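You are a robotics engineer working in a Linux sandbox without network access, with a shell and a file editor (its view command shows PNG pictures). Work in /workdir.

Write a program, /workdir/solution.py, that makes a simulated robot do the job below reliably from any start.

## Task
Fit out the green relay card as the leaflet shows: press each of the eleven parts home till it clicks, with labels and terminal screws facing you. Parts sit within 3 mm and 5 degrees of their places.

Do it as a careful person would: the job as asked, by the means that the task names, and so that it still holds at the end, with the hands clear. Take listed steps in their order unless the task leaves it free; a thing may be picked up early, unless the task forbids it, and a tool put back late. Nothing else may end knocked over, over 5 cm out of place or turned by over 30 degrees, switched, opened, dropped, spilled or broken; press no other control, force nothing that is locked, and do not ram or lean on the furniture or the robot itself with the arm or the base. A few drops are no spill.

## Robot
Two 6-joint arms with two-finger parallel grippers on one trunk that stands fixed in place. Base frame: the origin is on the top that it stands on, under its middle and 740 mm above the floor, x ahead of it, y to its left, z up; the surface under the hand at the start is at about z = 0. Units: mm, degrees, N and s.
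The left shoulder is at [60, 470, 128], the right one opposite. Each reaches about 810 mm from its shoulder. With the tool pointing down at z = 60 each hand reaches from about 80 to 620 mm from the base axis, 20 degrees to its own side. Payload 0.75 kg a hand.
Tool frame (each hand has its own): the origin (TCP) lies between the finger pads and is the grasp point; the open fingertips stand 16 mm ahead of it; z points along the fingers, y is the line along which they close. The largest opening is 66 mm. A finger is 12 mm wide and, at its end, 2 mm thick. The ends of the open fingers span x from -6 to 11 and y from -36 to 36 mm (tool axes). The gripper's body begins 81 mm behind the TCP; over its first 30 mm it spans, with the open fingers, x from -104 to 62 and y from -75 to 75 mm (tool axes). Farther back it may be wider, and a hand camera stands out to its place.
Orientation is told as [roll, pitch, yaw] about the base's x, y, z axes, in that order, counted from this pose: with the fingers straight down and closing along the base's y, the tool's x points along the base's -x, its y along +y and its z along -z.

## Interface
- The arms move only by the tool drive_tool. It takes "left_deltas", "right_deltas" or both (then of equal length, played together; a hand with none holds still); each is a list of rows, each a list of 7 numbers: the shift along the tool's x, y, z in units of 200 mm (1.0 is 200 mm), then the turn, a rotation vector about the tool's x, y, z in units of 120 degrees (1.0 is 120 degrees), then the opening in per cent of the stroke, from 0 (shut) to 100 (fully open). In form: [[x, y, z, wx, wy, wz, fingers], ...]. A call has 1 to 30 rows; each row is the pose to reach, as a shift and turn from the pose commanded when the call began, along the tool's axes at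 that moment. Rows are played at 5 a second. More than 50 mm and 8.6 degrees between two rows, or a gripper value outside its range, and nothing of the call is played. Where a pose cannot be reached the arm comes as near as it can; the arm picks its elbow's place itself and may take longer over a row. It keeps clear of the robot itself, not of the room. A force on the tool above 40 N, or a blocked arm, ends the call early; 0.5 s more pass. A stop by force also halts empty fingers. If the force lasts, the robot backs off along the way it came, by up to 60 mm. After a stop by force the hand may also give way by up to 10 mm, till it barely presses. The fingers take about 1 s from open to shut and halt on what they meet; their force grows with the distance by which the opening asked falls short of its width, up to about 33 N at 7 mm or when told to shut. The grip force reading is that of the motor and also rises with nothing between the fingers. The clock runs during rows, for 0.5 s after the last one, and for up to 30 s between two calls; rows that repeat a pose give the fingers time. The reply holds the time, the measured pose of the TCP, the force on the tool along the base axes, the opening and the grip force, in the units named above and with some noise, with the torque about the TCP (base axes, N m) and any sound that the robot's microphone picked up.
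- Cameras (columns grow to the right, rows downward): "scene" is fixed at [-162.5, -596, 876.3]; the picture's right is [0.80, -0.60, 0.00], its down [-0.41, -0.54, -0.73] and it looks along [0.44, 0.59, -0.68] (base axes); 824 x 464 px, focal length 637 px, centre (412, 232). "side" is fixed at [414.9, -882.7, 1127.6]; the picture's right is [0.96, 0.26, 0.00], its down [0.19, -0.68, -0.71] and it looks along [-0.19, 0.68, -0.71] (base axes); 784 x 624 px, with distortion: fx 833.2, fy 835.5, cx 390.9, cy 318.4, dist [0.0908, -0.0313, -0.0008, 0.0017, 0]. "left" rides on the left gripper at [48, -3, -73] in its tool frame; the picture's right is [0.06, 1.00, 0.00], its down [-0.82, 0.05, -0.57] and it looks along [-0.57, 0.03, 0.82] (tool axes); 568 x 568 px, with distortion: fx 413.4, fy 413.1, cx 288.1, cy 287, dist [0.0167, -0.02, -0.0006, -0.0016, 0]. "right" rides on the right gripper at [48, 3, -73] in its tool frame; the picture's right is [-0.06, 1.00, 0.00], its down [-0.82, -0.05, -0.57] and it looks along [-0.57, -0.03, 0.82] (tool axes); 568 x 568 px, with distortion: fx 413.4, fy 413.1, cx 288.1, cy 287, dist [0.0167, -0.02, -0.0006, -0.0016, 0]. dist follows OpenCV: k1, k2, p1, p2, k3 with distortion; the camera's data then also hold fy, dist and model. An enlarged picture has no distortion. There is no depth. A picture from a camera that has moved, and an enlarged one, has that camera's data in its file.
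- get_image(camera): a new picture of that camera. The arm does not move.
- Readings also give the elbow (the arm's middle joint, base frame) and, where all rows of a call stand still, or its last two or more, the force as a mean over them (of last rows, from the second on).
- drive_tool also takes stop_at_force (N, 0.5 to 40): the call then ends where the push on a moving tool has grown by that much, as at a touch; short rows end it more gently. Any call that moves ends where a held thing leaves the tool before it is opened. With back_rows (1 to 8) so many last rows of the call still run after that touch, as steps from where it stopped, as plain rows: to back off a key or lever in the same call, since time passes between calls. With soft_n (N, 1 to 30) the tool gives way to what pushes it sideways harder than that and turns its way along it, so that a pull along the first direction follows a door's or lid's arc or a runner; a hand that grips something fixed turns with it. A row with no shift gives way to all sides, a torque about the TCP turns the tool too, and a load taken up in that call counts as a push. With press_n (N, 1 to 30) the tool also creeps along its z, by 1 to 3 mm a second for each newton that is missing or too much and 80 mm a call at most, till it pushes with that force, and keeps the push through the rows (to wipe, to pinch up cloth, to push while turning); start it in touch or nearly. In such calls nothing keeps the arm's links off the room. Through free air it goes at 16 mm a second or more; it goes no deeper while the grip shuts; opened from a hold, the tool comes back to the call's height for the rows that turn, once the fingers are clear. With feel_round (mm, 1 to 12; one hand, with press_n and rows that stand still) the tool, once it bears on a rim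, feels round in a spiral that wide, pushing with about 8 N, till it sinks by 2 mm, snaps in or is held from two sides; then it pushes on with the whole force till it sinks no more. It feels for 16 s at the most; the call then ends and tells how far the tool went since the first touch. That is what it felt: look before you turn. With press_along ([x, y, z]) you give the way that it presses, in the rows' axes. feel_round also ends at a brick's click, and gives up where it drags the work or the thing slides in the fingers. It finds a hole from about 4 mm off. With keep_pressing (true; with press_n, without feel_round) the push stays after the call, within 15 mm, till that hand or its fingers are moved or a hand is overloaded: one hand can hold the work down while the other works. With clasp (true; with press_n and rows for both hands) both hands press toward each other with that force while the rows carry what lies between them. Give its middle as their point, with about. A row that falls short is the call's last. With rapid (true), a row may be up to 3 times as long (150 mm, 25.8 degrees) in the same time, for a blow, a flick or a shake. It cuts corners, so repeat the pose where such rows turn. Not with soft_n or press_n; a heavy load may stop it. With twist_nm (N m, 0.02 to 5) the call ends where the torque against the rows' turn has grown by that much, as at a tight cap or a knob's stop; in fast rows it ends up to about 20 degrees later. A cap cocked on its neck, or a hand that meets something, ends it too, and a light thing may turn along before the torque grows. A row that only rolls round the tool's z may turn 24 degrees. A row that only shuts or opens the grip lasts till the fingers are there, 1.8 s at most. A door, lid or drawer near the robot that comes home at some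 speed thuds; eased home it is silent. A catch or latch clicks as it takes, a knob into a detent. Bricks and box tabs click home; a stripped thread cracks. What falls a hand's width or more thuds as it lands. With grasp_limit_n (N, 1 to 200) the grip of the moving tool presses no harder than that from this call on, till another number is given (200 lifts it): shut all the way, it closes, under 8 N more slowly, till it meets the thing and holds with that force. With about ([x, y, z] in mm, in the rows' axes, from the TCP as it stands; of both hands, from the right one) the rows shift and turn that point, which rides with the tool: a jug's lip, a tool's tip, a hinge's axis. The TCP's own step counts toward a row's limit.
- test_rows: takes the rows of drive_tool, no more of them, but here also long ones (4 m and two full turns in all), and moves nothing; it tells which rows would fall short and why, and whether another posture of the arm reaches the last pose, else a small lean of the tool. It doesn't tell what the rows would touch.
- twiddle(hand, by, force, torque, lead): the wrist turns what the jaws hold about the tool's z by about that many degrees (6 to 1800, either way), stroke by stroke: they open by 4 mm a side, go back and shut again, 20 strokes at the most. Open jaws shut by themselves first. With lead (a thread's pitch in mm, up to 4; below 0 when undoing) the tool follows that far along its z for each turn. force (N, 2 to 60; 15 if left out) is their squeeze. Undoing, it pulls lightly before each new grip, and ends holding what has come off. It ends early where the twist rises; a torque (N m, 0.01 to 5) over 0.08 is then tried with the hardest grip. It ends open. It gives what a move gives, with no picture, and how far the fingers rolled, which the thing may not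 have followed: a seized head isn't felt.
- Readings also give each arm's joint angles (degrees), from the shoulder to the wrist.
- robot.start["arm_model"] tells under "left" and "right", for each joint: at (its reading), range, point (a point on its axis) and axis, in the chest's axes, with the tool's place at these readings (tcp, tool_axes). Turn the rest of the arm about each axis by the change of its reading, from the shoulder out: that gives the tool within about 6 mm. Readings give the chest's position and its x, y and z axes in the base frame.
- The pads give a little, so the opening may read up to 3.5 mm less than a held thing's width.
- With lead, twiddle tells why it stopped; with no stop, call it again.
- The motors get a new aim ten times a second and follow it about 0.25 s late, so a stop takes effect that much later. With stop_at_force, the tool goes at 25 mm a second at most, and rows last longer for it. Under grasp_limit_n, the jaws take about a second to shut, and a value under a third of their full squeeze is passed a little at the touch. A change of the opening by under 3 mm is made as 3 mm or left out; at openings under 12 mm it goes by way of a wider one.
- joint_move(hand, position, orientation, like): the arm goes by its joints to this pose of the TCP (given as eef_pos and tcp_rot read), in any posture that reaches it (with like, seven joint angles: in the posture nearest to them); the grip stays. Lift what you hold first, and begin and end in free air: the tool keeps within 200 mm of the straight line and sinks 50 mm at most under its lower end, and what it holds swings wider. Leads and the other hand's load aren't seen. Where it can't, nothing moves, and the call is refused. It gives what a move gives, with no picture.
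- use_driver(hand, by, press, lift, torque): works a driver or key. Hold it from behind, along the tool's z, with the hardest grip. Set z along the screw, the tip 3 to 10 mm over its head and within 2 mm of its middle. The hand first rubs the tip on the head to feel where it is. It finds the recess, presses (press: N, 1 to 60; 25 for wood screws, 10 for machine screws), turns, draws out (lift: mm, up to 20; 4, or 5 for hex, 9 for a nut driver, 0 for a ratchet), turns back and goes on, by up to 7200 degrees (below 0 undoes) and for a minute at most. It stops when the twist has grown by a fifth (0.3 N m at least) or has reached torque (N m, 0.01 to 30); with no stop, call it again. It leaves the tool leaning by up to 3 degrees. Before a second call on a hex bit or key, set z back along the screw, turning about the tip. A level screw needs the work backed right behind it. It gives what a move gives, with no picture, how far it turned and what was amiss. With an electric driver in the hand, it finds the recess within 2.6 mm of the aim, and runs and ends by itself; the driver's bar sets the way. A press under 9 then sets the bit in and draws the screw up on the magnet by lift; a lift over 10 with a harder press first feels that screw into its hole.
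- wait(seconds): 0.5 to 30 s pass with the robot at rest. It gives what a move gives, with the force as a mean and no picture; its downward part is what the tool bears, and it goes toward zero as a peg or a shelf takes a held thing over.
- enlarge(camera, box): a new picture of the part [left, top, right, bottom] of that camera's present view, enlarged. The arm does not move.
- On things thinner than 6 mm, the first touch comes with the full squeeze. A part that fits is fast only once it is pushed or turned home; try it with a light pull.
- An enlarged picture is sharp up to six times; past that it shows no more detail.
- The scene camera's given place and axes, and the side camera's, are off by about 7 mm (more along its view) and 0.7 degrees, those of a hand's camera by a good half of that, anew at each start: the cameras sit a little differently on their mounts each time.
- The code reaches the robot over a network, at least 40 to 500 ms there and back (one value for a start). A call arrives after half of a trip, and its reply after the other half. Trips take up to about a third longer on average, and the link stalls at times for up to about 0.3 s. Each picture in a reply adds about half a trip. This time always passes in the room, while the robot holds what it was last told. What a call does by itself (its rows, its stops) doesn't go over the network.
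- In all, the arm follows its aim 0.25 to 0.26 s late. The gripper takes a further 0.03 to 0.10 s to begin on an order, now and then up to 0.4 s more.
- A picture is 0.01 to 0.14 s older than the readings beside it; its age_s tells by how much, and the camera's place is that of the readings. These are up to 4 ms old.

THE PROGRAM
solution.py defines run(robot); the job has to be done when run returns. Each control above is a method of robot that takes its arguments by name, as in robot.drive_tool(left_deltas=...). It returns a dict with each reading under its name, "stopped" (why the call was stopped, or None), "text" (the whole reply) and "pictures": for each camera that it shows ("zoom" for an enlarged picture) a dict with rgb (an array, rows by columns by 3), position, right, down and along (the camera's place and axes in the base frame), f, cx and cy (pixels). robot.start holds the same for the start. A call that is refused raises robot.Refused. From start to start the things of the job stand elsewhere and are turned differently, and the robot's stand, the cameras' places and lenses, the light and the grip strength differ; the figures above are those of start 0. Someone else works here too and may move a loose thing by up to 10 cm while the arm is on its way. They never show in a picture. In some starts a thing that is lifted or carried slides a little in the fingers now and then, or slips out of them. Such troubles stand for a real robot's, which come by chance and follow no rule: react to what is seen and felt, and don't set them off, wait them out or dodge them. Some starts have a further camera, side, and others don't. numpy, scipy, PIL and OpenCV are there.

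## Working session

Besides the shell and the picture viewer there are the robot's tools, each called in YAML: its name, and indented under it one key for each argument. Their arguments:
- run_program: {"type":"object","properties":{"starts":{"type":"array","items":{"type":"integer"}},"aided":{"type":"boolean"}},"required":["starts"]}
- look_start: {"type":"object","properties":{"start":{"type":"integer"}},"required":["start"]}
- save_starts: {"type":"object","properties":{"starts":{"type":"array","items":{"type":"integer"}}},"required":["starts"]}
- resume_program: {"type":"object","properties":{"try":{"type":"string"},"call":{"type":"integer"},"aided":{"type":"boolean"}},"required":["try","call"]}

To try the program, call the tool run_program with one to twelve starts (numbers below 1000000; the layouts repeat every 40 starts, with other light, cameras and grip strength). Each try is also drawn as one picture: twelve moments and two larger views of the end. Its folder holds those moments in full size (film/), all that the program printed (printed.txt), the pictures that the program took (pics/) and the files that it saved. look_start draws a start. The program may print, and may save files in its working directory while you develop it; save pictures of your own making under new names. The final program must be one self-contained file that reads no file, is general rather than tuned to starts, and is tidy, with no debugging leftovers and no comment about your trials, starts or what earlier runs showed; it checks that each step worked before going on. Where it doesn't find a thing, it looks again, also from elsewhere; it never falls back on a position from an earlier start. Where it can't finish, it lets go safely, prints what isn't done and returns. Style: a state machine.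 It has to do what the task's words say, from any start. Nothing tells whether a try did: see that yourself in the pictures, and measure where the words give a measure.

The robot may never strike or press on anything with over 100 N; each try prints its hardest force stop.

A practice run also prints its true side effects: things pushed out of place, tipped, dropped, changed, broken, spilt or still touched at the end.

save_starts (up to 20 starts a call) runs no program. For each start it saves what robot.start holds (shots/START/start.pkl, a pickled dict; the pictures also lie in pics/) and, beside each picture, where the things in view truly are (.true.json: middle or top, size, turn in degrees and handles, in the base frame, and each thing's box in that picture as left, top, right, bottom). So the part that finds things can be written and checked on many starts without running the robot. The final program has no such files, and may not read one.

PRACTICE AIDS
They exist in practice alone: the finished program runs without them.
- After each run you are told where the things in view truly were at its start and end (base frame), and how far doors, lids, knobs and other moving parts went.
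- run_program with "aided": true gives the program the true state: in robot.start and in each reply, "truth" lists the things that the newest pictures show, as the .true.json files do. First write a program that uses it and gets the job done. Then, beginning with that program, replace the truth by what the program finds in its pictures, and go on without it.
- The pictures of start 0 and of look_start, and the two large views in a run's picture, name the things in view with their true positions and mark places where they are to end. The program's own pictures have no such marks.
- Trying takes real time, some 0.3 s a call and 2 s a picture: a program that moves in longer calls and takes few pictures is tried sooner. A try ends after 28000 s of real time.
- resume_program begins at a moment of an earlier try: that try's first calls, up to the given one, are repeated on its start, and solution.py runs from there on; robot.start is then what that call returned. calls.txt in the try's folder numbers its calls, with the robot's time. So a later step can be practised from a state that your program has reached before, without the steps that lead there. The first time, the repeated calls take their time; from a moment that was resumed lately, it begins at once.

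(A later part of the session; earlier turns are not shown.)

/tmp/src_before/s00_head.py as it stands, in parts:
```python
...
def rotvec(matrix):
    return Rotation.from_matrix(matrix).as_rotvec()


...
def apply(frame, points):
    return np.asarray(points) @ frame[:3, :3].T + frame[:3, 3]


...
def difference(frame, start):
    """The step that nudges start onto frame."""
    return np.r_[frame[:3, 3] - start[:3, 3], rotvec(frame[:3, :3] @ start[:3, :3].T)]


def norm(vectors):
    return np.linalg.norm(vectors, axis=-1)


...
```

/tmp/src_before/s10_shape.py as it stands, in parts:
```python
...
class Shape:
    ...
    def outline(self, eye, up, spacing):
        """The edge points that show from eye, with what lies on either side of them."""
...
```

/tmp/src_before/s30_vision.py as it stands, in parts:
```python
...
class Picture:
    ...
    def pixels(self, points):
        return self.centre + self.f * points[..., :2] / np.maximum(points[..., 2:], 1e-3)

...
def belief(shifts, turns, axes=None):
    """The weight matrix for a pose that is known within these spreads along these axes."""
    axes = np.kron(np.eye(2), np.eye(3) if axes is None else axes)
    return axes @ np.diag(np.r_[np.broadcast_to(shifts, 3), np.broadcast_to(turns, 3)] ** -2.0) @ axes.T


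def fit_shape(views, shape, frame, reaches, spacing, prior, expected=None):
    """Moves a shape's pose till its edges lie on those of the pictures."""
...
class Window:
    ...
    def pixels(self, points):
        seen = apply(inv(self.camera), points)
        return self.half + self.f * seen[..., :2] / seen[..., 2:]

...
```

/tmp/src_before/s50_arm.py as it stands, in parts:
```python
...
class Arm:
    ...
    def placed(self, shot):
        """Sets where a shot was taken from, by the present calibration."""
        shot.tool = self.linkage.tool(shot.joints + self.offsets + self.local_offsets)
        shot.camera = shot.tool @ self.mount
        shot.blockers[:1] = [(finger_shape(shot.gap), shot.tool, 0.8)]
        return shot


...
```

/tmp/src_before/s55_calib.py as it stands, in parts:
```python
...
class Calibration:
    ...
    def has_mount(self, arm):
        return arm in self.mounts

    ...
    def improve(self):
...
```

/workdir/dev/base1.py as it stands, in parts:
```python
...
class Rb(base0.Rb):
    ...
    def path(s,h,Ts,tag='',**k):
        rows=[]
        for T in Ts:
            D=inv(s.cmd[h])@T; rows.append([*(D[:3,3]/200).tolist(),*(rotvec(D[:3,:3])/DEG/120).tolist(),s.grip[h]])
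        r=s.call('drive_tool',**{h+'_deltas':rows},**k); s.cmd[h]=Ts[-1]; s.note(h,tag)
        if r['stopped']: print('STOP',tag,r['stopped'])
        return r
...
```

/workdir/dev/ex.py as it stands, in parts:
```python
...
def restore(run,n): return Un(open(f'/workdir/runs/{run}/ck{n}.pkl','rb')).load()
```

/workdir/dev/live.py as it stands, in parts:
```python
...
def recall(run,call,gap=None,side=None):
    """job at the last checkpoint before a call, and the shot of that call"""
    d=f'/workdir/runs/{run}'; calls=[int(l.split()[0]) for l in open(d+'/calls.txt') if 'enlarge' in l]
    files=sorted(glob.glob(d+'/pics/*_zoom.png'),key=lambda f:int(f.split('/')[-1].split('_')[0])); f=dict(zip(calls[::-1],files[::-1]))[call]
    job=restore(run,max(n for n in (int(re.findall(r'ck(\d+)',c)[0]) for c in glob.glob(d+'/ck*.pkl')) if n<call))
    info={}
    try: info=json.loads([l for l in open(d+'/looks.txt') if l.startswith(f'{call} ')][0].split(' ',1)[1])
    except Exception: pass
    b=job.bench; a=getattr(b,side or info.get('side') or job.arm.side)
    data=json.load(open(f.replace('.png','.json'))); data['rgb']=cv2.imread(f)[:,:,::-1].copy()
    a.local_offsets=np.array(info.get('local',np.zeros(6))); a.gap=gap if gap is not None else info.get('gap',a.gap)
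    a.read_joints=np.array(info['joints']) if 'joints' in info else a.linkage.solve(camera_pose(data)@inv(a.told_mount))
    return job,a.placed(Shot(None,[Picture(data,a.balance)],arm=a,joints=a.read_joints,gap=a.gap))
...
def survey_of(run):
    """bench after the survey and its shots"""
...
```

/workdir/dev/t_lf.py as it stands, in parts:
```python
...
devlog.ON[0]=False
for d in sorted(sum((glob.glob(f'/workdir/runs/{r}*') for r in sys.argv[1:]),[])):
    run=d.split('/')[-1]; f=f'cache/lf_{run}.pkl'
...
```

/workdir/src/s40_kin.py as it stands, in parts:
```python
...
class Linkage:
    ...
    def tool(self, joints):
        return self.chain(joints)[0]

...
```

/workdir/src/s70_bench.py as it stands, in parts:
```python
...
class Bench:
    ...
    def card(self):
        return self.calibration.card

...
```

run_program:
  starts: [412,406]

```text
start 412: the program ran to its end; ended at 421 s after 255 calls; force stops 0; side effects: none; picture: runs/045_start412/film.png
truly, at the start (base frame, mm): plug-in relay middle [282.0, 276.0, 21.0], turned -123.0 degrees; plug-in relay middle [120.0, 316.0, 21.0], turned -31.0 degrees; plug-in relay middle [167.0, 193.0, 21.0], turned -155.0 degrees; timer module middle [355.0, 284.0, 24.0], turned 129.0 degrees; processor module middle [367.0, 511.0, 11.0], turned 67.0 degrees; orange terminal block middle [155.0, -54.0, 12.0], turned -98.0 degrees; green terminal block middle [198.0, -85.0, 8.0], turned 18.0 degrees; grey terminal block middle [107.0, -59.0, 12.0], turned 67.0 degrees; red fuse middle [179.0, 42.0, 3.0], turned -11.0 degrees; beige fuse middle [367.0, -27.0, 3.0], turned 139.0 degrees; fuse cover middle [125.0, 73.0, 16.0], turned -61.0 degrees; clogged element middle [440.0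, -390.0, 18.0], turned 90.0 degrees; leaflet middle [591.0, -510.0, 133.0], turned -90.0 degrees; scrap tray middle [330.0, -315.0, 15.0], turned -90.0 degrees; leaflet middle [540.0, 213.0, 133.0], turned -86.0 degrees; parts holder middle [360.0, -85.0, 7.0], turned -90.0 degrees
truly, at the end (base frame, mm): plug-in relay middle [282.0, 276.0, 21.0], turned -123.0 degrees; plug-in relay middle [120.0, 316.0, 21.0], turned -31.0 degrees; plug-in relay middle [167.0, 193.0, 21.0], turned -155.0 degrees; timer module middle [355.0, 284.0, 24.0], turned 129.0 degrees; processor module middle [302.0, 65.0, 27.0], turned -90.0 degrees; orange terminal block middle [155.0, -54.0, 12.0], turned -98.0 degrees; green terminal block middle [198.0, -85.0, 8.0], turned 18.0 degrees; grey terminal block middle [107.0, -59.0, 12.0], turned 67.0 degrees; red fuse middle [302.0, 195.0, 31.0], turned -90.0 degrees; beige fuse middle [302.0, 168.0, 31.0], turned 90.0 degrees; fuse cover middle [302.0, 182.0, 32.0], turned -90.0 degrees; scrap tray middle [330.0, -315.0, 15.0], turned -90.0 degrees; clogged element middle [440.0, -390.0, 18.0], turned 90.0 degrees; leaflet middle [591.0, -510.0, 133.0], turned -90.0 degrees; leaflet middle [540.0, 213.0, 133.0], turned -86.0 degrees; parts holder middle [360.0, -85.0, 7.0], turned -90.0 degrees

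start 406: the program ran to its end; ended at 597 s after 300 calls; force stops 0; side effects: none; picture: runs/045_start406/film.png
truly, at the start (base frame, mm): plug-in relay middle [138.0, 268.0, 21.0], turned 91.0 degrees; plug-in relay middle [321.0, 279.0, 21.0], turned 93.0 degrees; plug-in relay middle [388.0, 57.0, 21.0], turned -178.0 degrees; timer module middle [67.0, 293.0, 24.0], turned 54.0 degrees; processor module middle [390.0, 289.0, 11.0], turned -105.0 degrees; orange terminal block middle [436.0, -259.0, 12.0], turned -4.0 degrees; green terminal block middle [224.0, -85.0, 8.0], turned 72.0 degrees; grey terminal block middle [141.0, -180.0, 12.0], turned -47.0 degrees; red fuse middle [398.0, -80.0, 3.0], turned -161.0 degrees; beige fuse middle [181.0, -133.0, 3.0], turned 98.0 degrees; fuse cover middle [146.0, -239.0, 16.0], turned -170.0 degrees; parts holder middle [310.0, -135.0, 7.0], turned -90.0 degrees; leaflet middle [536.0, 50.0, 133.0], turned -89.0 degrees; scrap tray middle [280.0, -365.0, 15.0], turned -90.0 degrees; clogged element middle [390.0, -440.0, 18.0], turned 90.0 degrees
truly, at the end (base frame, mm): plug-in relay middle [138.0, 268.0, 21.0], turned 91.0 degrees; plug-in relay middle [321.0, 279.0, 21.0], turned 93.0 degrees; plug-in relay middle [388.0, 57.0, 21.0], turned -178.0 degrees; timer module middle [67.0, 293.0, 24.0], turned 54.0 degrees; processor module middle [252.0, 15.0, 27.0], turned -90.0 degrees; orange terminal block middle [439.0, -279.0, 8.0], turned -5.0 degrees; green terminal block middle [224.0, -85.0, 8.0], turned 72.0 degrees; grey terminal block middle [141.0, -180.0, 12.0], turned -47.0 degrees; red fuse middle [252.0, 145.0, 31.0], turned 91.0 degrees; beige fuse middle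 [252.0, 119.0, 31.0], turned 90.0 degrees; fuse cover middle [252.0, 132.0, 32.0], turned -90.0 degrees; clogged element middle [390.0, -440.0, 18.0], turned 90.0 degrees; scrap tray middle [280.0, -365.0, 15.0], turned -90.0 degrees; leaflet middle [541.0, -560.0, 133.0], turned -90.0 degrees; parts holder middle [310.0, -135.0, 7.0], turned -90.0 degrees
red fuse: it no longer lies as it did
red fuse: it no longer lies as it did
```

```bash
cd /workdir; grep -h -E "spotted|TROUBLE|inspect [a-z]|pregrasp 0.[0-9]+ \[|leaflet" runs/045_start412/log.txt runs/045_start406/log.txt | cut -c1-150
```

```text
 119 #74 leaflet 0.70 [500.0 -508.0 0.0 | 0.0 0.0 1.0]
 119 #74 leaflet 0.69 [444.0 208.0 0.0 | 0.0 0.0 4.0]
 126 #74 spotted processor module 0.71 [365.3 512.5 0.5 | -0.8 0.3 67.1]
 129 #74 spotted timer module 0.72 [354.0 285.6 -0.1 | -0.0 -0.5 129.4]
 144 #74 spotted relay 0.66 [280.3 277.2 -0.2 | 0.0 -0.0 -123.2]
 144 #74 spotted relay 0.66 [165.8 193.7 0.5 | -0.6 0.1 -154.7]
 144 #74 spotted relay 0.60 [118.8 316.9 -0.4 | 0.6 -0.2 -31.3]
 148 #74 spotted green terminal block 0.73 [194.9 -72.7 7.1 | 88.6 14.7 15.3]
 150 #74 spotted orange terminal block 0.77 [155.0 -53.4 0.2 | -0.9 0.7 -97.8]
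 152 #74 spotted red fuse 0.81 [169.1 44.5 2.0 | 8.5 90.7 -9.0]
 153 #74 spotted beige fuse 0.87 [373.9 -31.5 2.9 | -103.0 38.2 104.4]
 155 #74 spotted grey terminal block 0.87 [106.7 -58.2 -1.3 | -0.2 0.1 67.8]
 158 #74 spotted fuse cover 0.71 [123.7 74.3 0.5 | 0.8 2.2 -61.7]
 181 #78 inspect processor module [0.80 0.57 0.54 0.50] [365.8 513.8 -1.1 | -0.1 -0.1 67.1] moved=[2.1 0.01]
 188 #82 pregrasp 0.84 [-0.7 -0.8 -0.8 | 0.2 -0.0 0.1]
 221 #105 inspect red fuse [0.86 0.59 0.52 0.43] [168.5 44.8 1.2 | 8.3 90.0 -8.7] moved=[0.95 0.01]
 231 #110 pregrasp 0.82 [1.1 -0.1 -1.1 | 0.0 0.2 -0.2]
 252 #128 inspect red fuse [0.90 0.65 0.62 0.49] [91.8 160.4 1.3 | 124.5 4.3 -125.7] moved=[1.29 0.03]
 260 #133 pregrasp 0.92 [1.5 1.5 -0.3 | 0.2 -0.6 0.0]
 301 #160 inspect beige fuse [0.97 0.63 0.54 0.51] [374.3 -31.7 2.3 | -103.6 38.5 103.8] moved=[0.87 0.01]
 313 #166 pregrasp 0.95 [-0.6 0.4 -1.4 | 0.1 0.2 0.1]
 332 #183 inspect beige fuse [0.92 0.56 0.54 0.54] [237.8 -194.0 1.9 | -119.8 14.3 120.7] moved=[0.57 0.04]
 337 #187 pregrasp 0.94 [-0.2 0.4 -0.5 | 0.1 -0.5 0.5]
 384 #217 inspect fuse cover [0.74 0.74 0.71 0.41] [134.5 80.7 9.9 | 79.0 -46.7 -48.7] moved=[4.8 1.55]
 395 #223 inspect fuse cover [0.67 0.62 0.62 0.41] [123.8 73.3 0.6 | -0.2 0.9 -62.1] moved=[3.3 1.55]
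 406 #227 inspect fuse cover [0.63 0.60 0.60 0.34] [124.1 73.9 1.8 | -0.9 1.0 -62.0] moved=[1.60 0.01]
 416 #232 pregrasp 0.88 [0.1 -1.3 -1.1 | -0.3 -0.5 0.7]
 447 #255 inspect relay [0.67 0.53 0.41 0.40] [118.2 316.4 -0.2 | -0.1 -0.2 -30.9] moved=[0.65 0.01]
 136 #74 leaflet 0.40 [448.0 -564.0 0.0 | 0.0 0.0 1.0]
 136 #74 leaflet 0.40 [448.0 60.0 0.0 | 0.0 0.0 3.0]
 143 #74 spotted processor module 0.72 [389.2 293.6 1.7 | 0.8 1.2 -103.3]
 145 #74 spotted timer module 0.76 [66.1 287.7 -1.1 | -0.3 -0.7 56.2]
 155 #74 spotted relay 0.78 [320.0 281.3 1.5 | -0.4 1.0 93.8]
 155 #74 spotted relay 0.72 [392.6 61.9 2.5 | 0.8 0.1 -176.2]
 155 #74 spotted relay 0.66 [137.0 264.8 -0.7 | 0.2 0.9 92.6]
 157 #74 spotted green terminal block 0.82 [223.2 -82.9 4.4 | 73.6 56.4 58.2]
 181 #74 spotted red fuse 0.56 [418.4 -72.2 1.0 | 115.8 21.9 -116.3]
 193 #74 spotted beige fuse 0.50 [194.0 -145.1 0.4 | -76.8 64.3 76.2]
 205 #74 spotted grey terminal block 0.64 [152.9 -183.7 -0.1 | 0.6 -0.2 -44.7]
 207 #74 spotted fuse cover 0.96 [146.0 -237.9 -2.9 | 0.8 -0.1 11.5]
 225 #78 inspect processor module [0.81 0.64 0.51 0.48] [390.7 293.1 1.1 | 0.5 -0.1 -103.5] moved=[1.63 0.02]
 232 #82 pregrasp 0.82 [-0.9 0.6 1.6 | -0.1 0.3 0.0]
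 261 #104 inspect red fuse [0.87 0.61 0.58 0.53] [417.7 -73.3 1.6 | 116.4 20.7 -115.6] moved=[1.31 0.02]
 275 #110 pregrasp 0.97 [-5.9 -5.8 0.1 | -0.8 -0.1 -0.5]
 302 #128 inspect red fuse [0.88 0.63 0.54 0.53] [71.2 -132.9 1.7 | -28.3 85.8 29.8] moved=[0.97 0.03]
 316 #135 pregrasp 0.37 [1.4 1.1 -1.5 | -0.8 -0.1 5.2]
 316 #135 TROUBLE it no longer lies as it did
 322 #139 inspect red fuse [0.91 0.58 0.56 0.55] [78.2 -139.1 0.5 | -28.6 85.3 29.2] moved=[9.6 0.01]
 338 #146 pregrasp 0.42 [-1.8 0.2 -1.7 | -0.3 0.3 -0.7]
 338 #146 TROUBLE it no longer lies as it did
 343 #150 inspect red fuse [0.88 0.61 0.61 0.52] [72.3 -132.4 0.0 | -29.2 86.0 27.9] moved=[9.1 0.02]
 352 #155 pregrasp 0.96 [-2.7 0.2 0.2 | 1.8 1.7 -0.9]
 408 #185 inspect beige fuse [0.92 0.58 0.56 0.54] [186.2 -142.6 1.8 | -76.6 64.4 77.0] moved=[8.3 0.01]
 419 #189 pregrasp 0.90 [0.6 0.7 -1.0 | -0.5 -0.8 -0.0]
 441 #206 inspect beige fuse [0.74 0.65 0.61 0.44] [430.5 -252.1 18.3 | -40.6 -175.1 -1.6] moved=[6.4 1.59]
 448 #210 inspect beige fuse [0.71 0.65 0.46 0.43] [432.9 -252.0 20.8 | -40.3 -174.2 -1.9] moved=[2.6 0.02]
 458 #214 pregrasp 0.67 [-0.7 -0.6 1.0 | -0.7 -0.4 0.3]
 482 #232 inspect beige fuse [0.88 0.65 0.62 0.37] [287.9 -235.1 0.4 | 113.7 -23.4 113.1] moved=[2.0 0.05]
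 491 #237 pregrasp 0.94 [-1.1 3.4 0.1 | 2.3 -1.1 -1.0]
 538 #267 inspect fuse cover [0.76 0.69 0.69 0.44] [146.9 -237.9 -0.4 | -1.6 1.7 -168.9] moved=[2.7 0.02]
 545 #271 inspect fuse cover [0.77 0.68 0.68 0.37] [147.4 -237.6 0.7 | -2.1 -0.7 -169.2] moved=[0.95 0.03]
 550 #275 pregrasp 0.86 [2.2 -2.2 -1.6 | -0.7 -1.7 -0.3]
 594 #300 inspect relay [0.82 0.61 0.47 0.45] [137.2 263.9 -0.4 | 0.2 -0.5 93.3] moved=[1.21 0.02]
```

```bash
cd /workdir/dev
cat > t_cal.py <<'E'
from live import *
devlog.ON[0]=False
import os
for d in sorted(sum((glob.glob(f'/workdir/runs/{r}*') for r in sys.argv[1:]),[])):
    run=d.split('/')[-1]
    if not os.path.exists(d+'/calls.txt') or not glob.glob(d+'/ck*'): continue
    cks=sorted(int(re.findall(r'ck(\d+)',c)[0]) for c in glob.glob(d+'/ck*.pkl')); b=restore(run,cks[1]).bench; c=b.calibration
    s=''
    for a in b.arms:
        m=[difference(a.linkage.tool(j+a.offsets)@a.mount@seen,c.card) for x,j,seen,sp in c.sightings if x is a]
        s+=f" | {int(c.has_mount(a))} off {(a.offsets/DEG).round(1)} bal {a.balance.round(2)} miss {max(norm(x[:3]) for x in m):.1f} {max(norm(x[3:]) for x in m)/DEG:.1f}"
    print(run[9:],c.card[:2,3].round(),s.replace('  ',' '))
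E
python t_cal.py 045 041; cat > t_sv.py <<'E'
from live import *
devlog.ON[0]=False
b,shots=survey_of(sys.argv[1]); ims=[]
for s in shots:
    if s.arm.side==sys.argv[2]:
        im=np.ascontiguousarray(s.pictures[0].rgb[:,:,::-1]); o=s.outline(CARD,b.card,3)
        for p in s.pictures[0].pixels(apply(inv(s.camera)@b.card,o.points)): cv2.circle(im,tuple(int(v) for v in p),1,(0,255,255),-1)
        ims.append(cv2.resize(im,(400,400),interpolation=cv2.INTER_AREA)); print((s.joints/DEG).round())
ims+= [0*ims[0]]*(-len(ims)%4)
cv2.imwrite('/workdir/v/a.png',np.vstack([np.hstack(ims[i:i+4]) for i in range(0,len(ims),4)]))
E
python t_sv.py 045_start406 right
```

```text
243 [254.  70.]  | 1 off [-2.2 0.2 0.1 4.3 -1.6 1.2] bal [1. 1. 1.] miss 0.3 0.2 | 1 off [ 0.9 0.2 -0.2 -2.8 0.2 0.3] bal [1.05 0.99 0.97] miss 0.6 0.2
264 [251.  68.]  | 1 off [-0.7 0.1 0.1 0.3 -0.2 -1.2] bal [0.98 0.99 1.02] miss 0.5 0.1 | 1 off [-0.4 0.1 0.3 -0.7 2.5 0.8] bal [0.99 1.  1.02] miss 0.4 0.1
267 [263.  65.]  | 1 off [ 2.5 -0.4 0.1 -7.1 -1.8 0.3] bal [0.98 0.99 1.04] miss 0.6 0.2 | 1 off [ 1.  0.1 0. -4.1 -1.8 1.1] bal [0.93 0.98 1.09] miss 0.3 0.2
271 [306.  68.]  | 1 off [-1.3 0.1 -0.1 1.7 -2. -0.9] bal [1.01 0.99 1. ] miss 0.1 0.1 | 1 off [ 0.3 -0.1 0.3 -1.9 0.2 -2.5] bal [0.99 1.  1.01] miss 0.3 0.1
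276 [258.  71.]  | 1 off [-0.7 -0.1 0.3 2. -1.4 0.3] bal [0.97 0.98 1.05] miss 0.4 0.2 | 1 off [ 0.9 0.2 0.1 -1.6 -2.  0.4] bal [1.03 0.99 0.98] miss 0.6 0.2
278 [305.  72.]  | 1 off [ 0.3 -0.1 0.2 0.4 0.7 -1.7] bal [1.01 0.97 1.03] miss 0.4 0.1 | 1 off [-0.1 -0.5 0.3 1.4 -1.  2.6] bal [0.95 0.98 1.07] miss 0.5 0.2
406 [260.  71.]  | 1 off [ 2.9 -0.2 -0.4 -4.5 2.3 3.6] bal [1.03 0.97 0.99] miss 1.0 0.3 | 1 off [-1.5 -0.5 0.5 3.3 -0.5 -2.9] bal [1.01 0.98 1.01] miss 0.8 0.7
412 [304. 121.]  | 1 off [ 0.1 0.3 -0.5 0.6 1.3 -0.2] bal [0.99 0.99 1.02] miss 0.3 0.1 | 1 off [ 0.6 0.3 -0.3 -1.1 -0.3 -2.7] bal [0.99 0.99 1.02] miss 0.1 0.1
[54. 20. 70. 39. 83. 78.]
[ 73.   4.  96.   3.  38. 157.]
[ 79.  39.  34.  -8.  87. 166.]
[ 24.  -4. 100.  10.  57. 156.]
[ 40. -42. 130.  21.  74. 128.]
[ 27.  13.  79.  24.  77. 114.]
[ 67. -29. 128.  31.  65. 153.]
[  1. -24. 113.  -3.  92.   3.]
```

View /workdir/v/a.png

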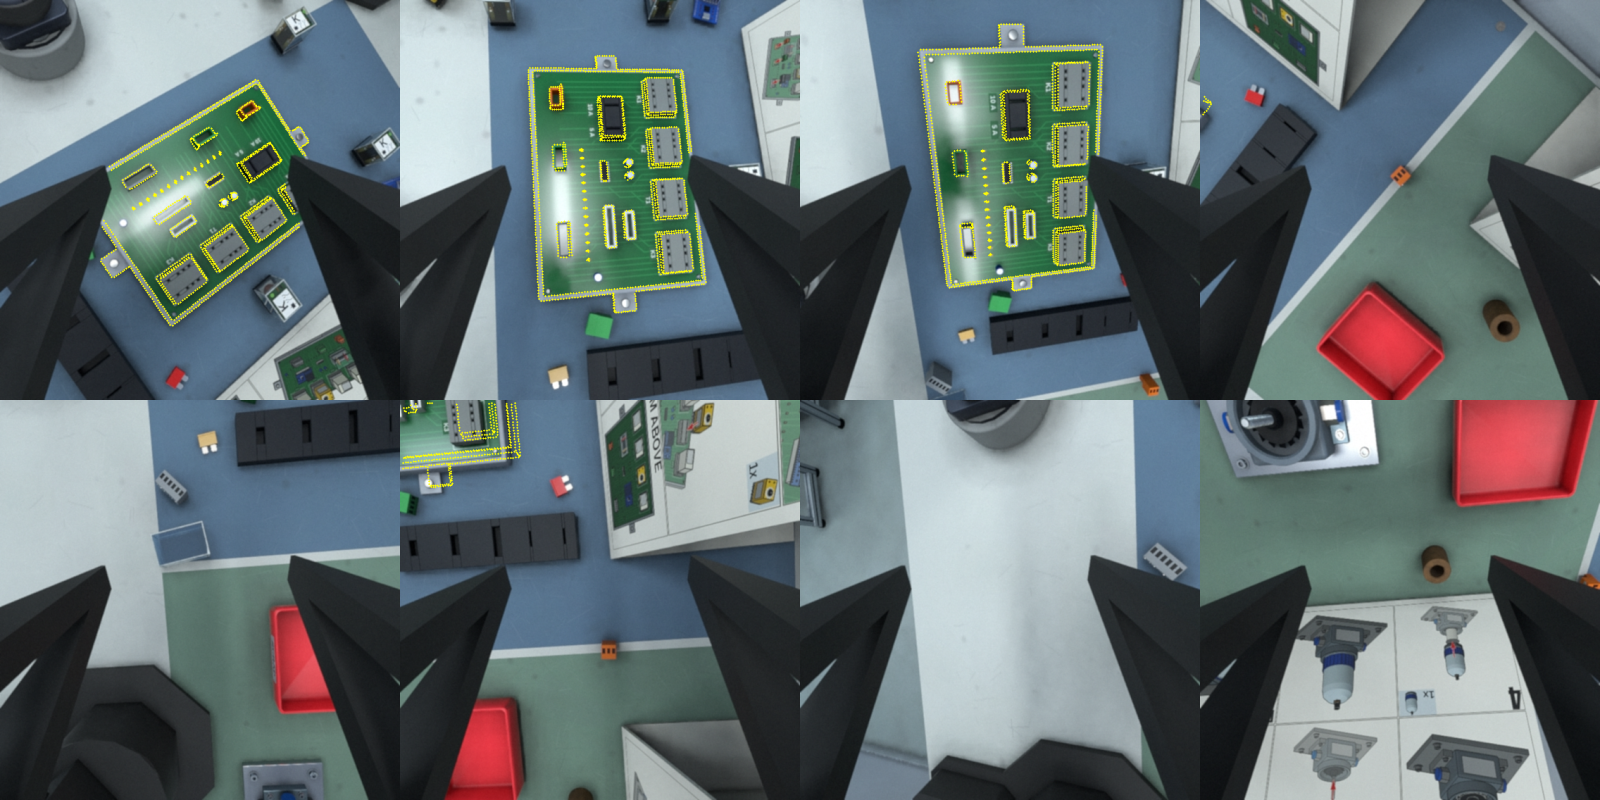

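```bash
cd /workdir/dev; grep -h "register q=0.[6-9]" ../runs/045_start406/log.txt | cut -c6-110; cat > t_cal2.py <<'E'
from live import *
devlog.ON[0]=False
b,shots=survey_of(sys.argv[1]); c=b.calibration
def show():
    print('card',c.card[:3,3],rotvec(c.card[:3,:3])/DEG)
    for a in b.arms:
        print(a.side,a.offsets/DEG,'mount',difference(a.mount,a.told_mount)*U,'by fingers',difference(c.mounts[a][0],a.told_mount)*U)
        for x,j,seen,sp in c.sightings:
            if x is a: print('   ',(j/DEG).round(),difference(a.linkage.tool(j+a.offsets)@a.mount@seen,c.card)*U)
show()
for s in shots:
    if any(x is s.arm and norm(j-s.joints)<1e-3 for x,j,*_ in c.sightings): continue
    s.arm.placed(s); f=fit_shape([s],CARD,b.card,[16,12,8,4,2,1,1],2,belief(8,1*DEG))
    print(s.arm.side,(s.joints/DEG).round(),round(f.quality,2),round(f.support),difference(f.frame,b.card)*U)
    if f.quality>.6 and f.support>100: c.add(s,f)
show()
E
python t_cal2.py 045_start406
```

```text
#91 register q=0.93 support=688.16 tool=[0.3 0.5 -0.2 | -0.2 0.2 -0.1]
#100 register q=0.92 support=630.59 tool=[0.1 0.0 0.5 | -0.1 0.1 -0.0]
#166 register q=0.91 support=798.09 tool=[-2.8 -1.0 -0.6 | -0.2 0.2 -0.0]
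#181 register q=0.97 support=537.72 tool=[-0.3 0.9 0.3 | 0.1 0.0 0.0]
#248 register q=0.90 support=953.84 tool=[-1.7 -1.0 -0.9 | -0.2 0.3 -0.0]
#263 register q=0.85 support=313.07 tool=[0.0 1.2 0.5 | 0.0 -0.0 0.0]
#284 register q=0.90 support=814.71 tool=[-2.8 0.1 -1.0 | -0.0 1.8 0.9]
#294 register q=0.92 support=902.92 tool=[0.4 0.3 0.5 | 0.1 0.0 -0.1]
#300 register q=0.64 support=134.47 tool=[-0.7 -1.0 -0.4 | -0.0 0.1 0.1]
card [260.07  70.76   0.02] [  0.     0.   -88.18]
left [ 2.9  -0.23 -0.43 -4.52  2.31  3.65] mount [-2.37  0.72  2.42  0.28  0.   -0.3 ] by fingers [-2.26  0.48  2.48  0.13 -0.06 -0.3 ]
    [-41.   5.  92. -39.  86. -63.] [-0.57 -0.62  0.62  0.12 -0.13 -0.06]
    [ -59.    3.  102.  -14.   51. -142.] [ 0.05 -0.56  0.5   0.1  -0.25  0.07]
    [-61. -18. 137. -42.  23. -80.] [ 0.43  0.52 -0.53  0.3  -0.04  0.06]
    [-75.  21.  75.  19.  99.   9.] [ 0.13  0.3  -0.03  0.2  -0.16  0.09]
right [-1.54 -0.5   0.46  3.29 -0.48 -2.87] mount [ 7.86  4.75 -3.01  1.01  0.06 -0.09] by fingers [ 8.07  2.91 -2.98 -0.17 -0.06 -0.04]
    [54. 20. 70. 39. 83. 78.] [-0.79  0.05  0.06 -0.05 -0.36 -0.04]
    [ 73.   4.  96.   3.  38. 157.] [ 0.18 -0.03 -0.21 -0.29 -0.28 -0.08]
    [ 79.  39.  34.  -8.  87. 166.] [ 0.46  0.38  0.55 -0.28  0.62 -0.08]
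left [-26.  11.  80.  15. 116.  19.] 0.0 0 [0. 0. 0. 0. 0. 0.]
left [-49. -14. 115.   9. 113.  44.] 0.78 437 [ 1.46  0.48  0.43 -0.21 -0.37  0.03]
left [-22.  10.  92.  36. 112.  20.] 0.0 0 [0. 0. 0. 0. 0. 0.]
left [-65.  16.  84.  53.  76. 106.] 0.8 1037 [ 0.45 -0.69  0.74 -0.09 -0.25  0.08]
left [-99. -15. 110.  22. 107.  36.] 0.59 232 [ 3.67 -2.   -7.   -0.28  0.16 -0.14]
left [  0. -25. 114.   4.  88.  -3.] 0.0 0 [0. 0. 0. 0. 0. 0.]
right [ 24.  -4. 100.  10.  57. 156.] 0.0 0 [0. 0. 0. 0. 0. 0.]
right [ 40. -42. 130.  21.  74. 128.] 0.0 0 [0. 0. 0. 0. 0. 0.]
right [ 27.  13.  79.  24.  77. 114.] 0.6 517 [-10.91  -7.69   0.35   0.09   0.56   0.4 ]
right [ 67. -29. 128.  31.  65. 153.] 0.0 0 [0. 0. 0. 0. 0. 0.]
right [  1. -24. 113.  -3.  92.   3.] 0.0 0 [0. 0. 0. 0. 0. 0.]
card [260.19  70.83   0.02] [  0.    0.  -88.4]
left [ 2.95 -0.24 -0.4  -4.56  2.3   3.88] mount [-2.39  0.52  2.42  0.14  0.02 -0.28] by fingers [-2.26  0.48  2.48  0.13 -0.06 -0.3 ]
    [-41.   5.  92. -39.  86. -63.] [-0.5  -0.68  0.61  0.09 -0.17 -0.05]
    [ -59.    3.  102.  -14.   51. -142.] [ 0.05 -0.43  0.37  0.08 -0.21  0.07]
    [-61. -18. 137. -42.  23. -80.] [ 0.55  0.72 -0.7   0.4  -0.1   0.1 ]
    [-75.  21.  75.  19.  99.   9.] [ 0.07  0.55 -0.22  0.28 -0.16  0.08]
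    [-49. -14. 115.   9. 113.  44.] [ 0.02 -0.17  0.83 -0.32 -0.33  0.04]
    [-65.  16.  84.  53.  76. 106.] [ 0.36 -0.38  0.6  -0.09 -0.24  0.06]
right [-1.54 -0.47  0.43  3.29 -0.48 -2.71] mount [ 7.89  4.57 -3.    0.89  0.04 -0.09] by fingers [ 8.07  2.91 -2.98 -0.17 -0.06 -0.04]
    [54. 20. 70. 39. 83. 78.] [-0.72  0.04  0.03 -0.05 -0.32 -0.03]
    [ 73.   4.  96.   3.  38. 157.] [ 0.16 -0.02 -0.19 -0.27 -0.25 -0.08]
    [ 79.  39.  34.  -8.  87. 166.] [ 0.43  0.34  0.53 -0.25  0.57 -0.07]
```

```bash
cd /workdir/dev; cat > t_cal3.py <<'E'
from live import *
devlog.ON[0]=False
import os
for d in sorted(glob.glob('/workdir/runs/038*')+glob.glob('/workdir/runs/04[015]*'))[int(sys.argv[1])::2]:
    run=d.split('/')[-1]; b,shots=survey_of(run); c=b.calibration
    def err():
        p=c.card[:2,3]-(255,70); return np.r_[(p+25)%50-25,rotvec(c.card[:3,:3])[2]/DEG+90].round(1)
    e0=err(); out=[]; extra=[]
    for s in shots:
        if any(x is s.arm and norm(j-s.joints)<1e-3 for x,j,*_ in c.sightings): continue
        s.arm.placed(s); f=fit_shape([s],CARD,b.card,[16,12,8,4,2],2,belief(10,1*DEG)); f=fit_shape([s],CARD,f.frame,[4,2,1,1],2,belief(10,2*DEG))
        if f.quality>.6 and f.support>200: out.append(f'{s.arm.side[0]}{norm(difference(f.frame,b.card)[:3]):.0f}/{f.support:.0f}'); extra.append((s,f))
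    for s,f in extra: s.arm.placed(s)
    keep=[(s.arm,s.joints,inv(s.camera)@f.frame,np.linalg.inv(f.information)) for s,f in extra]
    n=len(c.sightings); c.sightings+=keep
    for a in b.arms: a.lens=None
    pickle.dump((b,n),open(f'cache/cal_{run}.pkl','wb'))
    for _ in range(8): c.improve()
    print(run[9:],e0,err(),' '.join(out),flush=True)
E
(python t_cal3.py 0 > /tmp/a0 2>&1 & python t_cal3.py 1 > /tmp/a1 2>&1; wait; cat /tmp/a0 /tmp/a1 | tail -30)
```

```text
200 [-4.1 -0.8  0.4] [-3.9 -0.8  0.4] l3/387 l1/1141 l1/2435
206 [-0.3 -1.9  0.9] [-3.7 -2.3  0.5] l1/680 r8/306
211 [-2.  -4.3 -0.1] [-0.7 -4.3 -0.2] l3/340 r2/468 r3/595
214 [0.5 1.8 0.6] [0.9 2.1 0.5] l1/935 l5/302 l1/1377 l1/515 r3/256
224 [-3.3 -2.1 -1. ] [-3.4 -1.7 -0.6] l2/205 l2/583 l3/622 l6/335 r2/226 r11/360
231 [ 2.  -1.9 -0.9] [ 2.4 -2.1 -0.6] l3/242 l4/223 l1/1791 l1/335 r5/620
233 [ 2.6 -1.6 -0.3] [ 2.1 -1.7 -0.1] l1/2215 l1/1134 l1/953 l2/516 l1/2210
236 [2.9 1.1 0.1] [ 2.4  1.4 -0. ] l2/467 l1/778 l2/443
243 [-1.1 -0.4 -0.7] [ 1.8  0.7 -0.2] l7/341 l5/472 l1/1832 r10/332 r5/259 r6/801
267 [ 7.7 -4.7  0.2] [ 6.  -5.  -0.1] l3/455 l5/262 l3/260 r6/419 r7/217
276 [2.6 1.2 0.1] [ 3.1  1.3 -0.1] l2/202 l3/336
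406 [5.1 0.8 1.8] [5.2 0.8 1.6] l2/438 l2/1038
204 [-5.3  0.4 -0.4] [-4.5  0.7 -0.2] l1/623 l2/271 l1/505 r4/459
210 [1.7 0.9 0.3] [1.8 1.2 0.2] l1/1503 l7/458
212 [-0.9  1.2  0.1] [-1.4  1.3  0.2] l2/1361 l1/1387 l2/293
220 [2.5 2.1 0.3] [1.9 2.  0.1] r4/542
227 [ 7.9 -5.3  0.2] [ 7.5 -5.1  0.2] l4/308 l1/831 l0/2004
232 [-1.6 -2.2 -1.1] [ 1.2 -1.3 -0.7] l8/270 l1/388 l1/726 l1/961 r13/290
235 [5.7 2.5 0.4] [3.  1.7 0.4] l2/441 l21/245 r2/566
238 [0.4 2.5 0.2] [-0.1  2.7  0.4] l3/413 l1/412 l1/1343 r3/551
264 [-3.8 -1.5 -0.7] [-4.  -1.4 -0.6] l1/469 l1/782
271 [ 1.2 -2.3 -0.9] [ 1.9 -2.3 -0.6] l7/221 r2/629
278 [0.2 2.1 0.1] [-0.2  2.4  0.4] l2/363 l1/259 l1/1549 r5/680 r1/1077
412 [-0.8  1.   0.3] [-0.9  1.2  0.2] l8/397 l1/1352 l2/1379
```

```bash
cd /workdir; wc -l src/*; cat solution.py; ls runs | tail -20
```

```text
      0 src/__pycache__
     16 src/devlog.py
     85 src/s00_head.py
    187 src/s10_shape.py
    203 src/s20_models.py
     52 src/s25_hand.py
    336 src/s30_vision.py
     80 src/s40_kin.py
     49 src/s45_room.py
    210 src/s50_arm.py
     67 src/s55_calib.py
     98 src/s60_motion.py
     99 src/s65_find.py
    206 src/s66_detect.py
    163 src/s70_bench.py
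    142 src/s72_seek.py
    209 src/s75_plan.py
    237 src/s80_handle.py
     66 src/s85_room.py
    194 src/s90_main.py
   2699 total
import sys; sys.path.insert(0,'/workdir/dev')
import live
def run(robot): live.go(robot,most=4,until=lambda j: j.part and j.part.kind.name=='relay' and (j.mishaps or j.state.name=='PICK'))
041_start278
042_start278
043_start400
043_start401
043_start402
043_start403
043_start404
043_start405
043_start424
043_start427
044_start406
044_start407
044_start408
044_start409
044_start410
044_start411
044_start412
044_start413
045_start406
045_start412wc: src/__pycache__: Is a directory
```

```bash
cd /workdir; cat src/s72_seek.py
```

```text
from s70_bench import *


# ---------------------------------------------------------------- looking for the parts

def survey(bench):
    """Calibrates both arms, looks the table over and notes what stands on it."""
    # Till it is seen what stands at the back of the table, the hands keep out of all of it.
    bench.things = [Thing(LEAFLET, shift(420, y, 0) @ LEAFLET_SLOPE) for y in (-560, -140, 280)]
    bench.things.append(Thing(WALL, shift(610, 0, 0)))
    for arm in bench.arms:
        arm.jump(home_pose(arm))
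    bench.out, shots, table_ends = set(), [], []
    for arm, count in ((bench.left, 4), (bench.right, 3)):
        shots += bench.calibrate(arm, count)
        need = own_cells(bench, arm)
        for shot in shots:
            need *= 1 - bench.sight(shot.arm, shot.arm.placed(shot).camera[None], CELLS)[0] * shot.unhidden(CELLS)
        shots += bench.scan(arm, CELLS, need)
        bench.park(arm)
        table_ends.append(bench.look(arm))
    boxes = find_box(shots, HOLDER, 'black'), find_box(shots, TRAY, 'red')
    bench.things = find_leaflets(shots + table_ends, bench.card) + [thing for thing in boxes if thing]
    spot_parts(bench, shots, 0.45)


def own_cells(bench, arm):
    """1 for the cells of the table on an arm's side, else 0."""
    bare = np.min([block.distance(CELLS) for block in bench.stand], 0) > 0
    return 1.0 * (bare & ((CELLS[:, 1] > 0) == (arm is bench.left)))


def spot_parts(bench, shots, least):
    """Seeks the missing parts in these shots, the most striking kinds first."""
    lookouts = [Lookout(shot, bench.known()) for shot in shots]
    for kind in sorted(KINDS, key=lambda k: (not k.shape.opaque.any(), k.shape.radius < 25, not k.colour, not k.keyed)):
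        missing = [part for part in bench.parts if part.kind is kind and part.frame is None]
        if not missing:
            continue
        possible = partial(could_lie, bench, kind)
        for rating, frame in candidates(lookouts, bench.known(), kind, len(missing), possible):
            if missing and rating > least and possible(frame):
                part = missing.pop()
                part.frame = frame
                DEV('spotted', kind.name, rating, frame)
                for lookout in lookouts:
                    lookout.blank(part, 3)


def could_lie(bench, kind, frame):
    """Whether a missing part could have this pose."""
    middle = apply(frame, kind.shape.middle)
    placed = [part for part in bench.parts if part.frame is not None]
    if (any(norm(middle - part.middle) < 25 for part in placed if part.kind is kind)
            or any(norm(middle - place) < 10 for other, place in bench.refuted if other is kind)):
        return False
    boxes = [Block(part.frame @ shift(part.shape.middle), part.shape.high - part.shape.middle) for part in placed]
    return fits_in(kind, frame, bench.fixed_blocks() + boxes)


def search(bench, part, last_seen, doubt):
    """Looks for a part round where it was last, then all over the table; the further, the more doubt there is."""
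    shots = []
    for arm in bench.arms:
        arm.opening = FULL_GAP
    for reach, least in ((130, 0.55 + 0.1 * doubt), (np.inf, 0.42)):
        near = norm((CELLS - last_seen)[:, :2]) < reach
        for arm in sorted(bench.arms, key=lambda arm: norm(arm.linkage.shoulder - last_seen)):
            for shot in bench.scan(arm, CELLS, near * own_cells(bench, arm)):
                shots.append(shot)
                spot_parts(bench, [shot], 0.66 + 0.04 * doubt)
                if part.frame is not None:
                    return
        for other in bench.parts:
            if reach == np.inf and not other.home:
                other.frame = None  # the missing part may have been taken for this one
        spot_parts(bench, shots, least)
        if part.frame is not None:
            return
    bench.refuted = []
    raise Trouble('it is nowhere to be seen')


def close_view(bench, part, earlier):
    """A view of a part from close by, and from another side than the earlier ones."""
    middle, radius = part.middle, part.shape.radius
    others = bench.known(part)
    probes = apply(part.frame, part.shape.middle + (part.shape.high - part.shape.middle) * spread_directions(14))
    choices = []
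    for arm in bench.arms:
        tools = bench.free_outlooks(arm, middle, 190, (22, 40))
        eyes, which = np.unique((tools @ arm.mount)[:, :3, 3].round(), axis=0, return_inverse=True)
        worth = np.array([among(View(shift(eye), []), others, middle, radius).unhidden(probes).mean()
                          + sum(min(norm(eye - view.camera[:3, 3]), 170) / 200 for view in earlier)
                          + norm((eye - middle)[:2]) / 400 for eye in eyes])
        bias = 0.15 * (arm in bench.out) - norm(arm.linkage.shoulder - middle) / 600
        choices.append((arm, tools, worth[which.ravel()] + bias - 0.06 * bench.effort(arm, tools)))
    arm, tools, worth = max(choices, key=lambda choice: choice[2].max(initial=-np.inf))
    arm.opening = FULL_GAP
    bench.go_to_best(arm, tools, worth)
    shot = bench.look(arm, middle + (radius + 35) * spread_directions(20))
    bench.register(shot)
    for thing in bench.loose(part):
        refresh(bench, shot, thing)
    return among(shot, others, middle, radius + 30)


def refresh(bench, shot, thing):
    """Sets a thing's place by a shot, if it shows there."""
    view = among(shot, bench.known(thing), thing.middle, thing.shape.radius)
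    fit = fit_shape([view], thing.shape, thing.frame, [4, 2.5, 1.5, 1], 1.5, belief((3, 3, 1), 0.7 * DEG))
    if fit.quality > 0.6 and fit.support > 60:
        thing.frame = fit.frame


def grounded(shape, frame):
    """A pose put right on the table, if it is nearly there."""
    lowest = apply(frame, shape.corners)[:, 2].min()
    return shift(0, 0, -lowest * (lowest < 3.5)) @ frame


def inspect(bench, part):
    """Looks at a part till it is clear how it lies.  Gives whether it is there at all."""
    kind, views = part.kind, []
    ways = [(0, part.frame)]
    for _ in range(3):
        views.insert(0, close_view(bench, part, views))
        lowest = apply(part.frame, kind.shape.corners)[:, 2].min()
        arguments = views, kind, part.middle, 14
        ways = [rated(views, kind, frame, LYING) for _, frame in ways]
        ways = distinct(kind, ways + readings(*arguments, kind.rests(), lowest * (lowest > 5)), 4)
        if 0.42 < ways[0][0] < 0.7 and kind.shape.radius < 25:
            ways = distinct(kind, ways + readings(*arguments, spread_directions(70), max(lowest, 1)), 4)
        ways = second_thoughts(views, kind, ways)
        DEV('inspect', kind.name, [float(w[0]) for w in ways], ways[0][1], moved=kind.gap(ways[0][1], part.frame))
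        SNAP(f'inspect {ways[0][0]:.2f}', views[0], kind.shape, ways[0][1])
        if ways[0][0] < 0.45 or not fits_in(kind, ways[0][1], bench.fixed_blocks(part)):
            return False
        part.frame = grounded(kind.shape, ways[0][1])
        if ways[0][0] > 0.62 and all(rating < ways[0][0] - 0.1 / len(views) for rating, _ in ways[1:]):
            return True
    return ways[0][0] > 0.52
```

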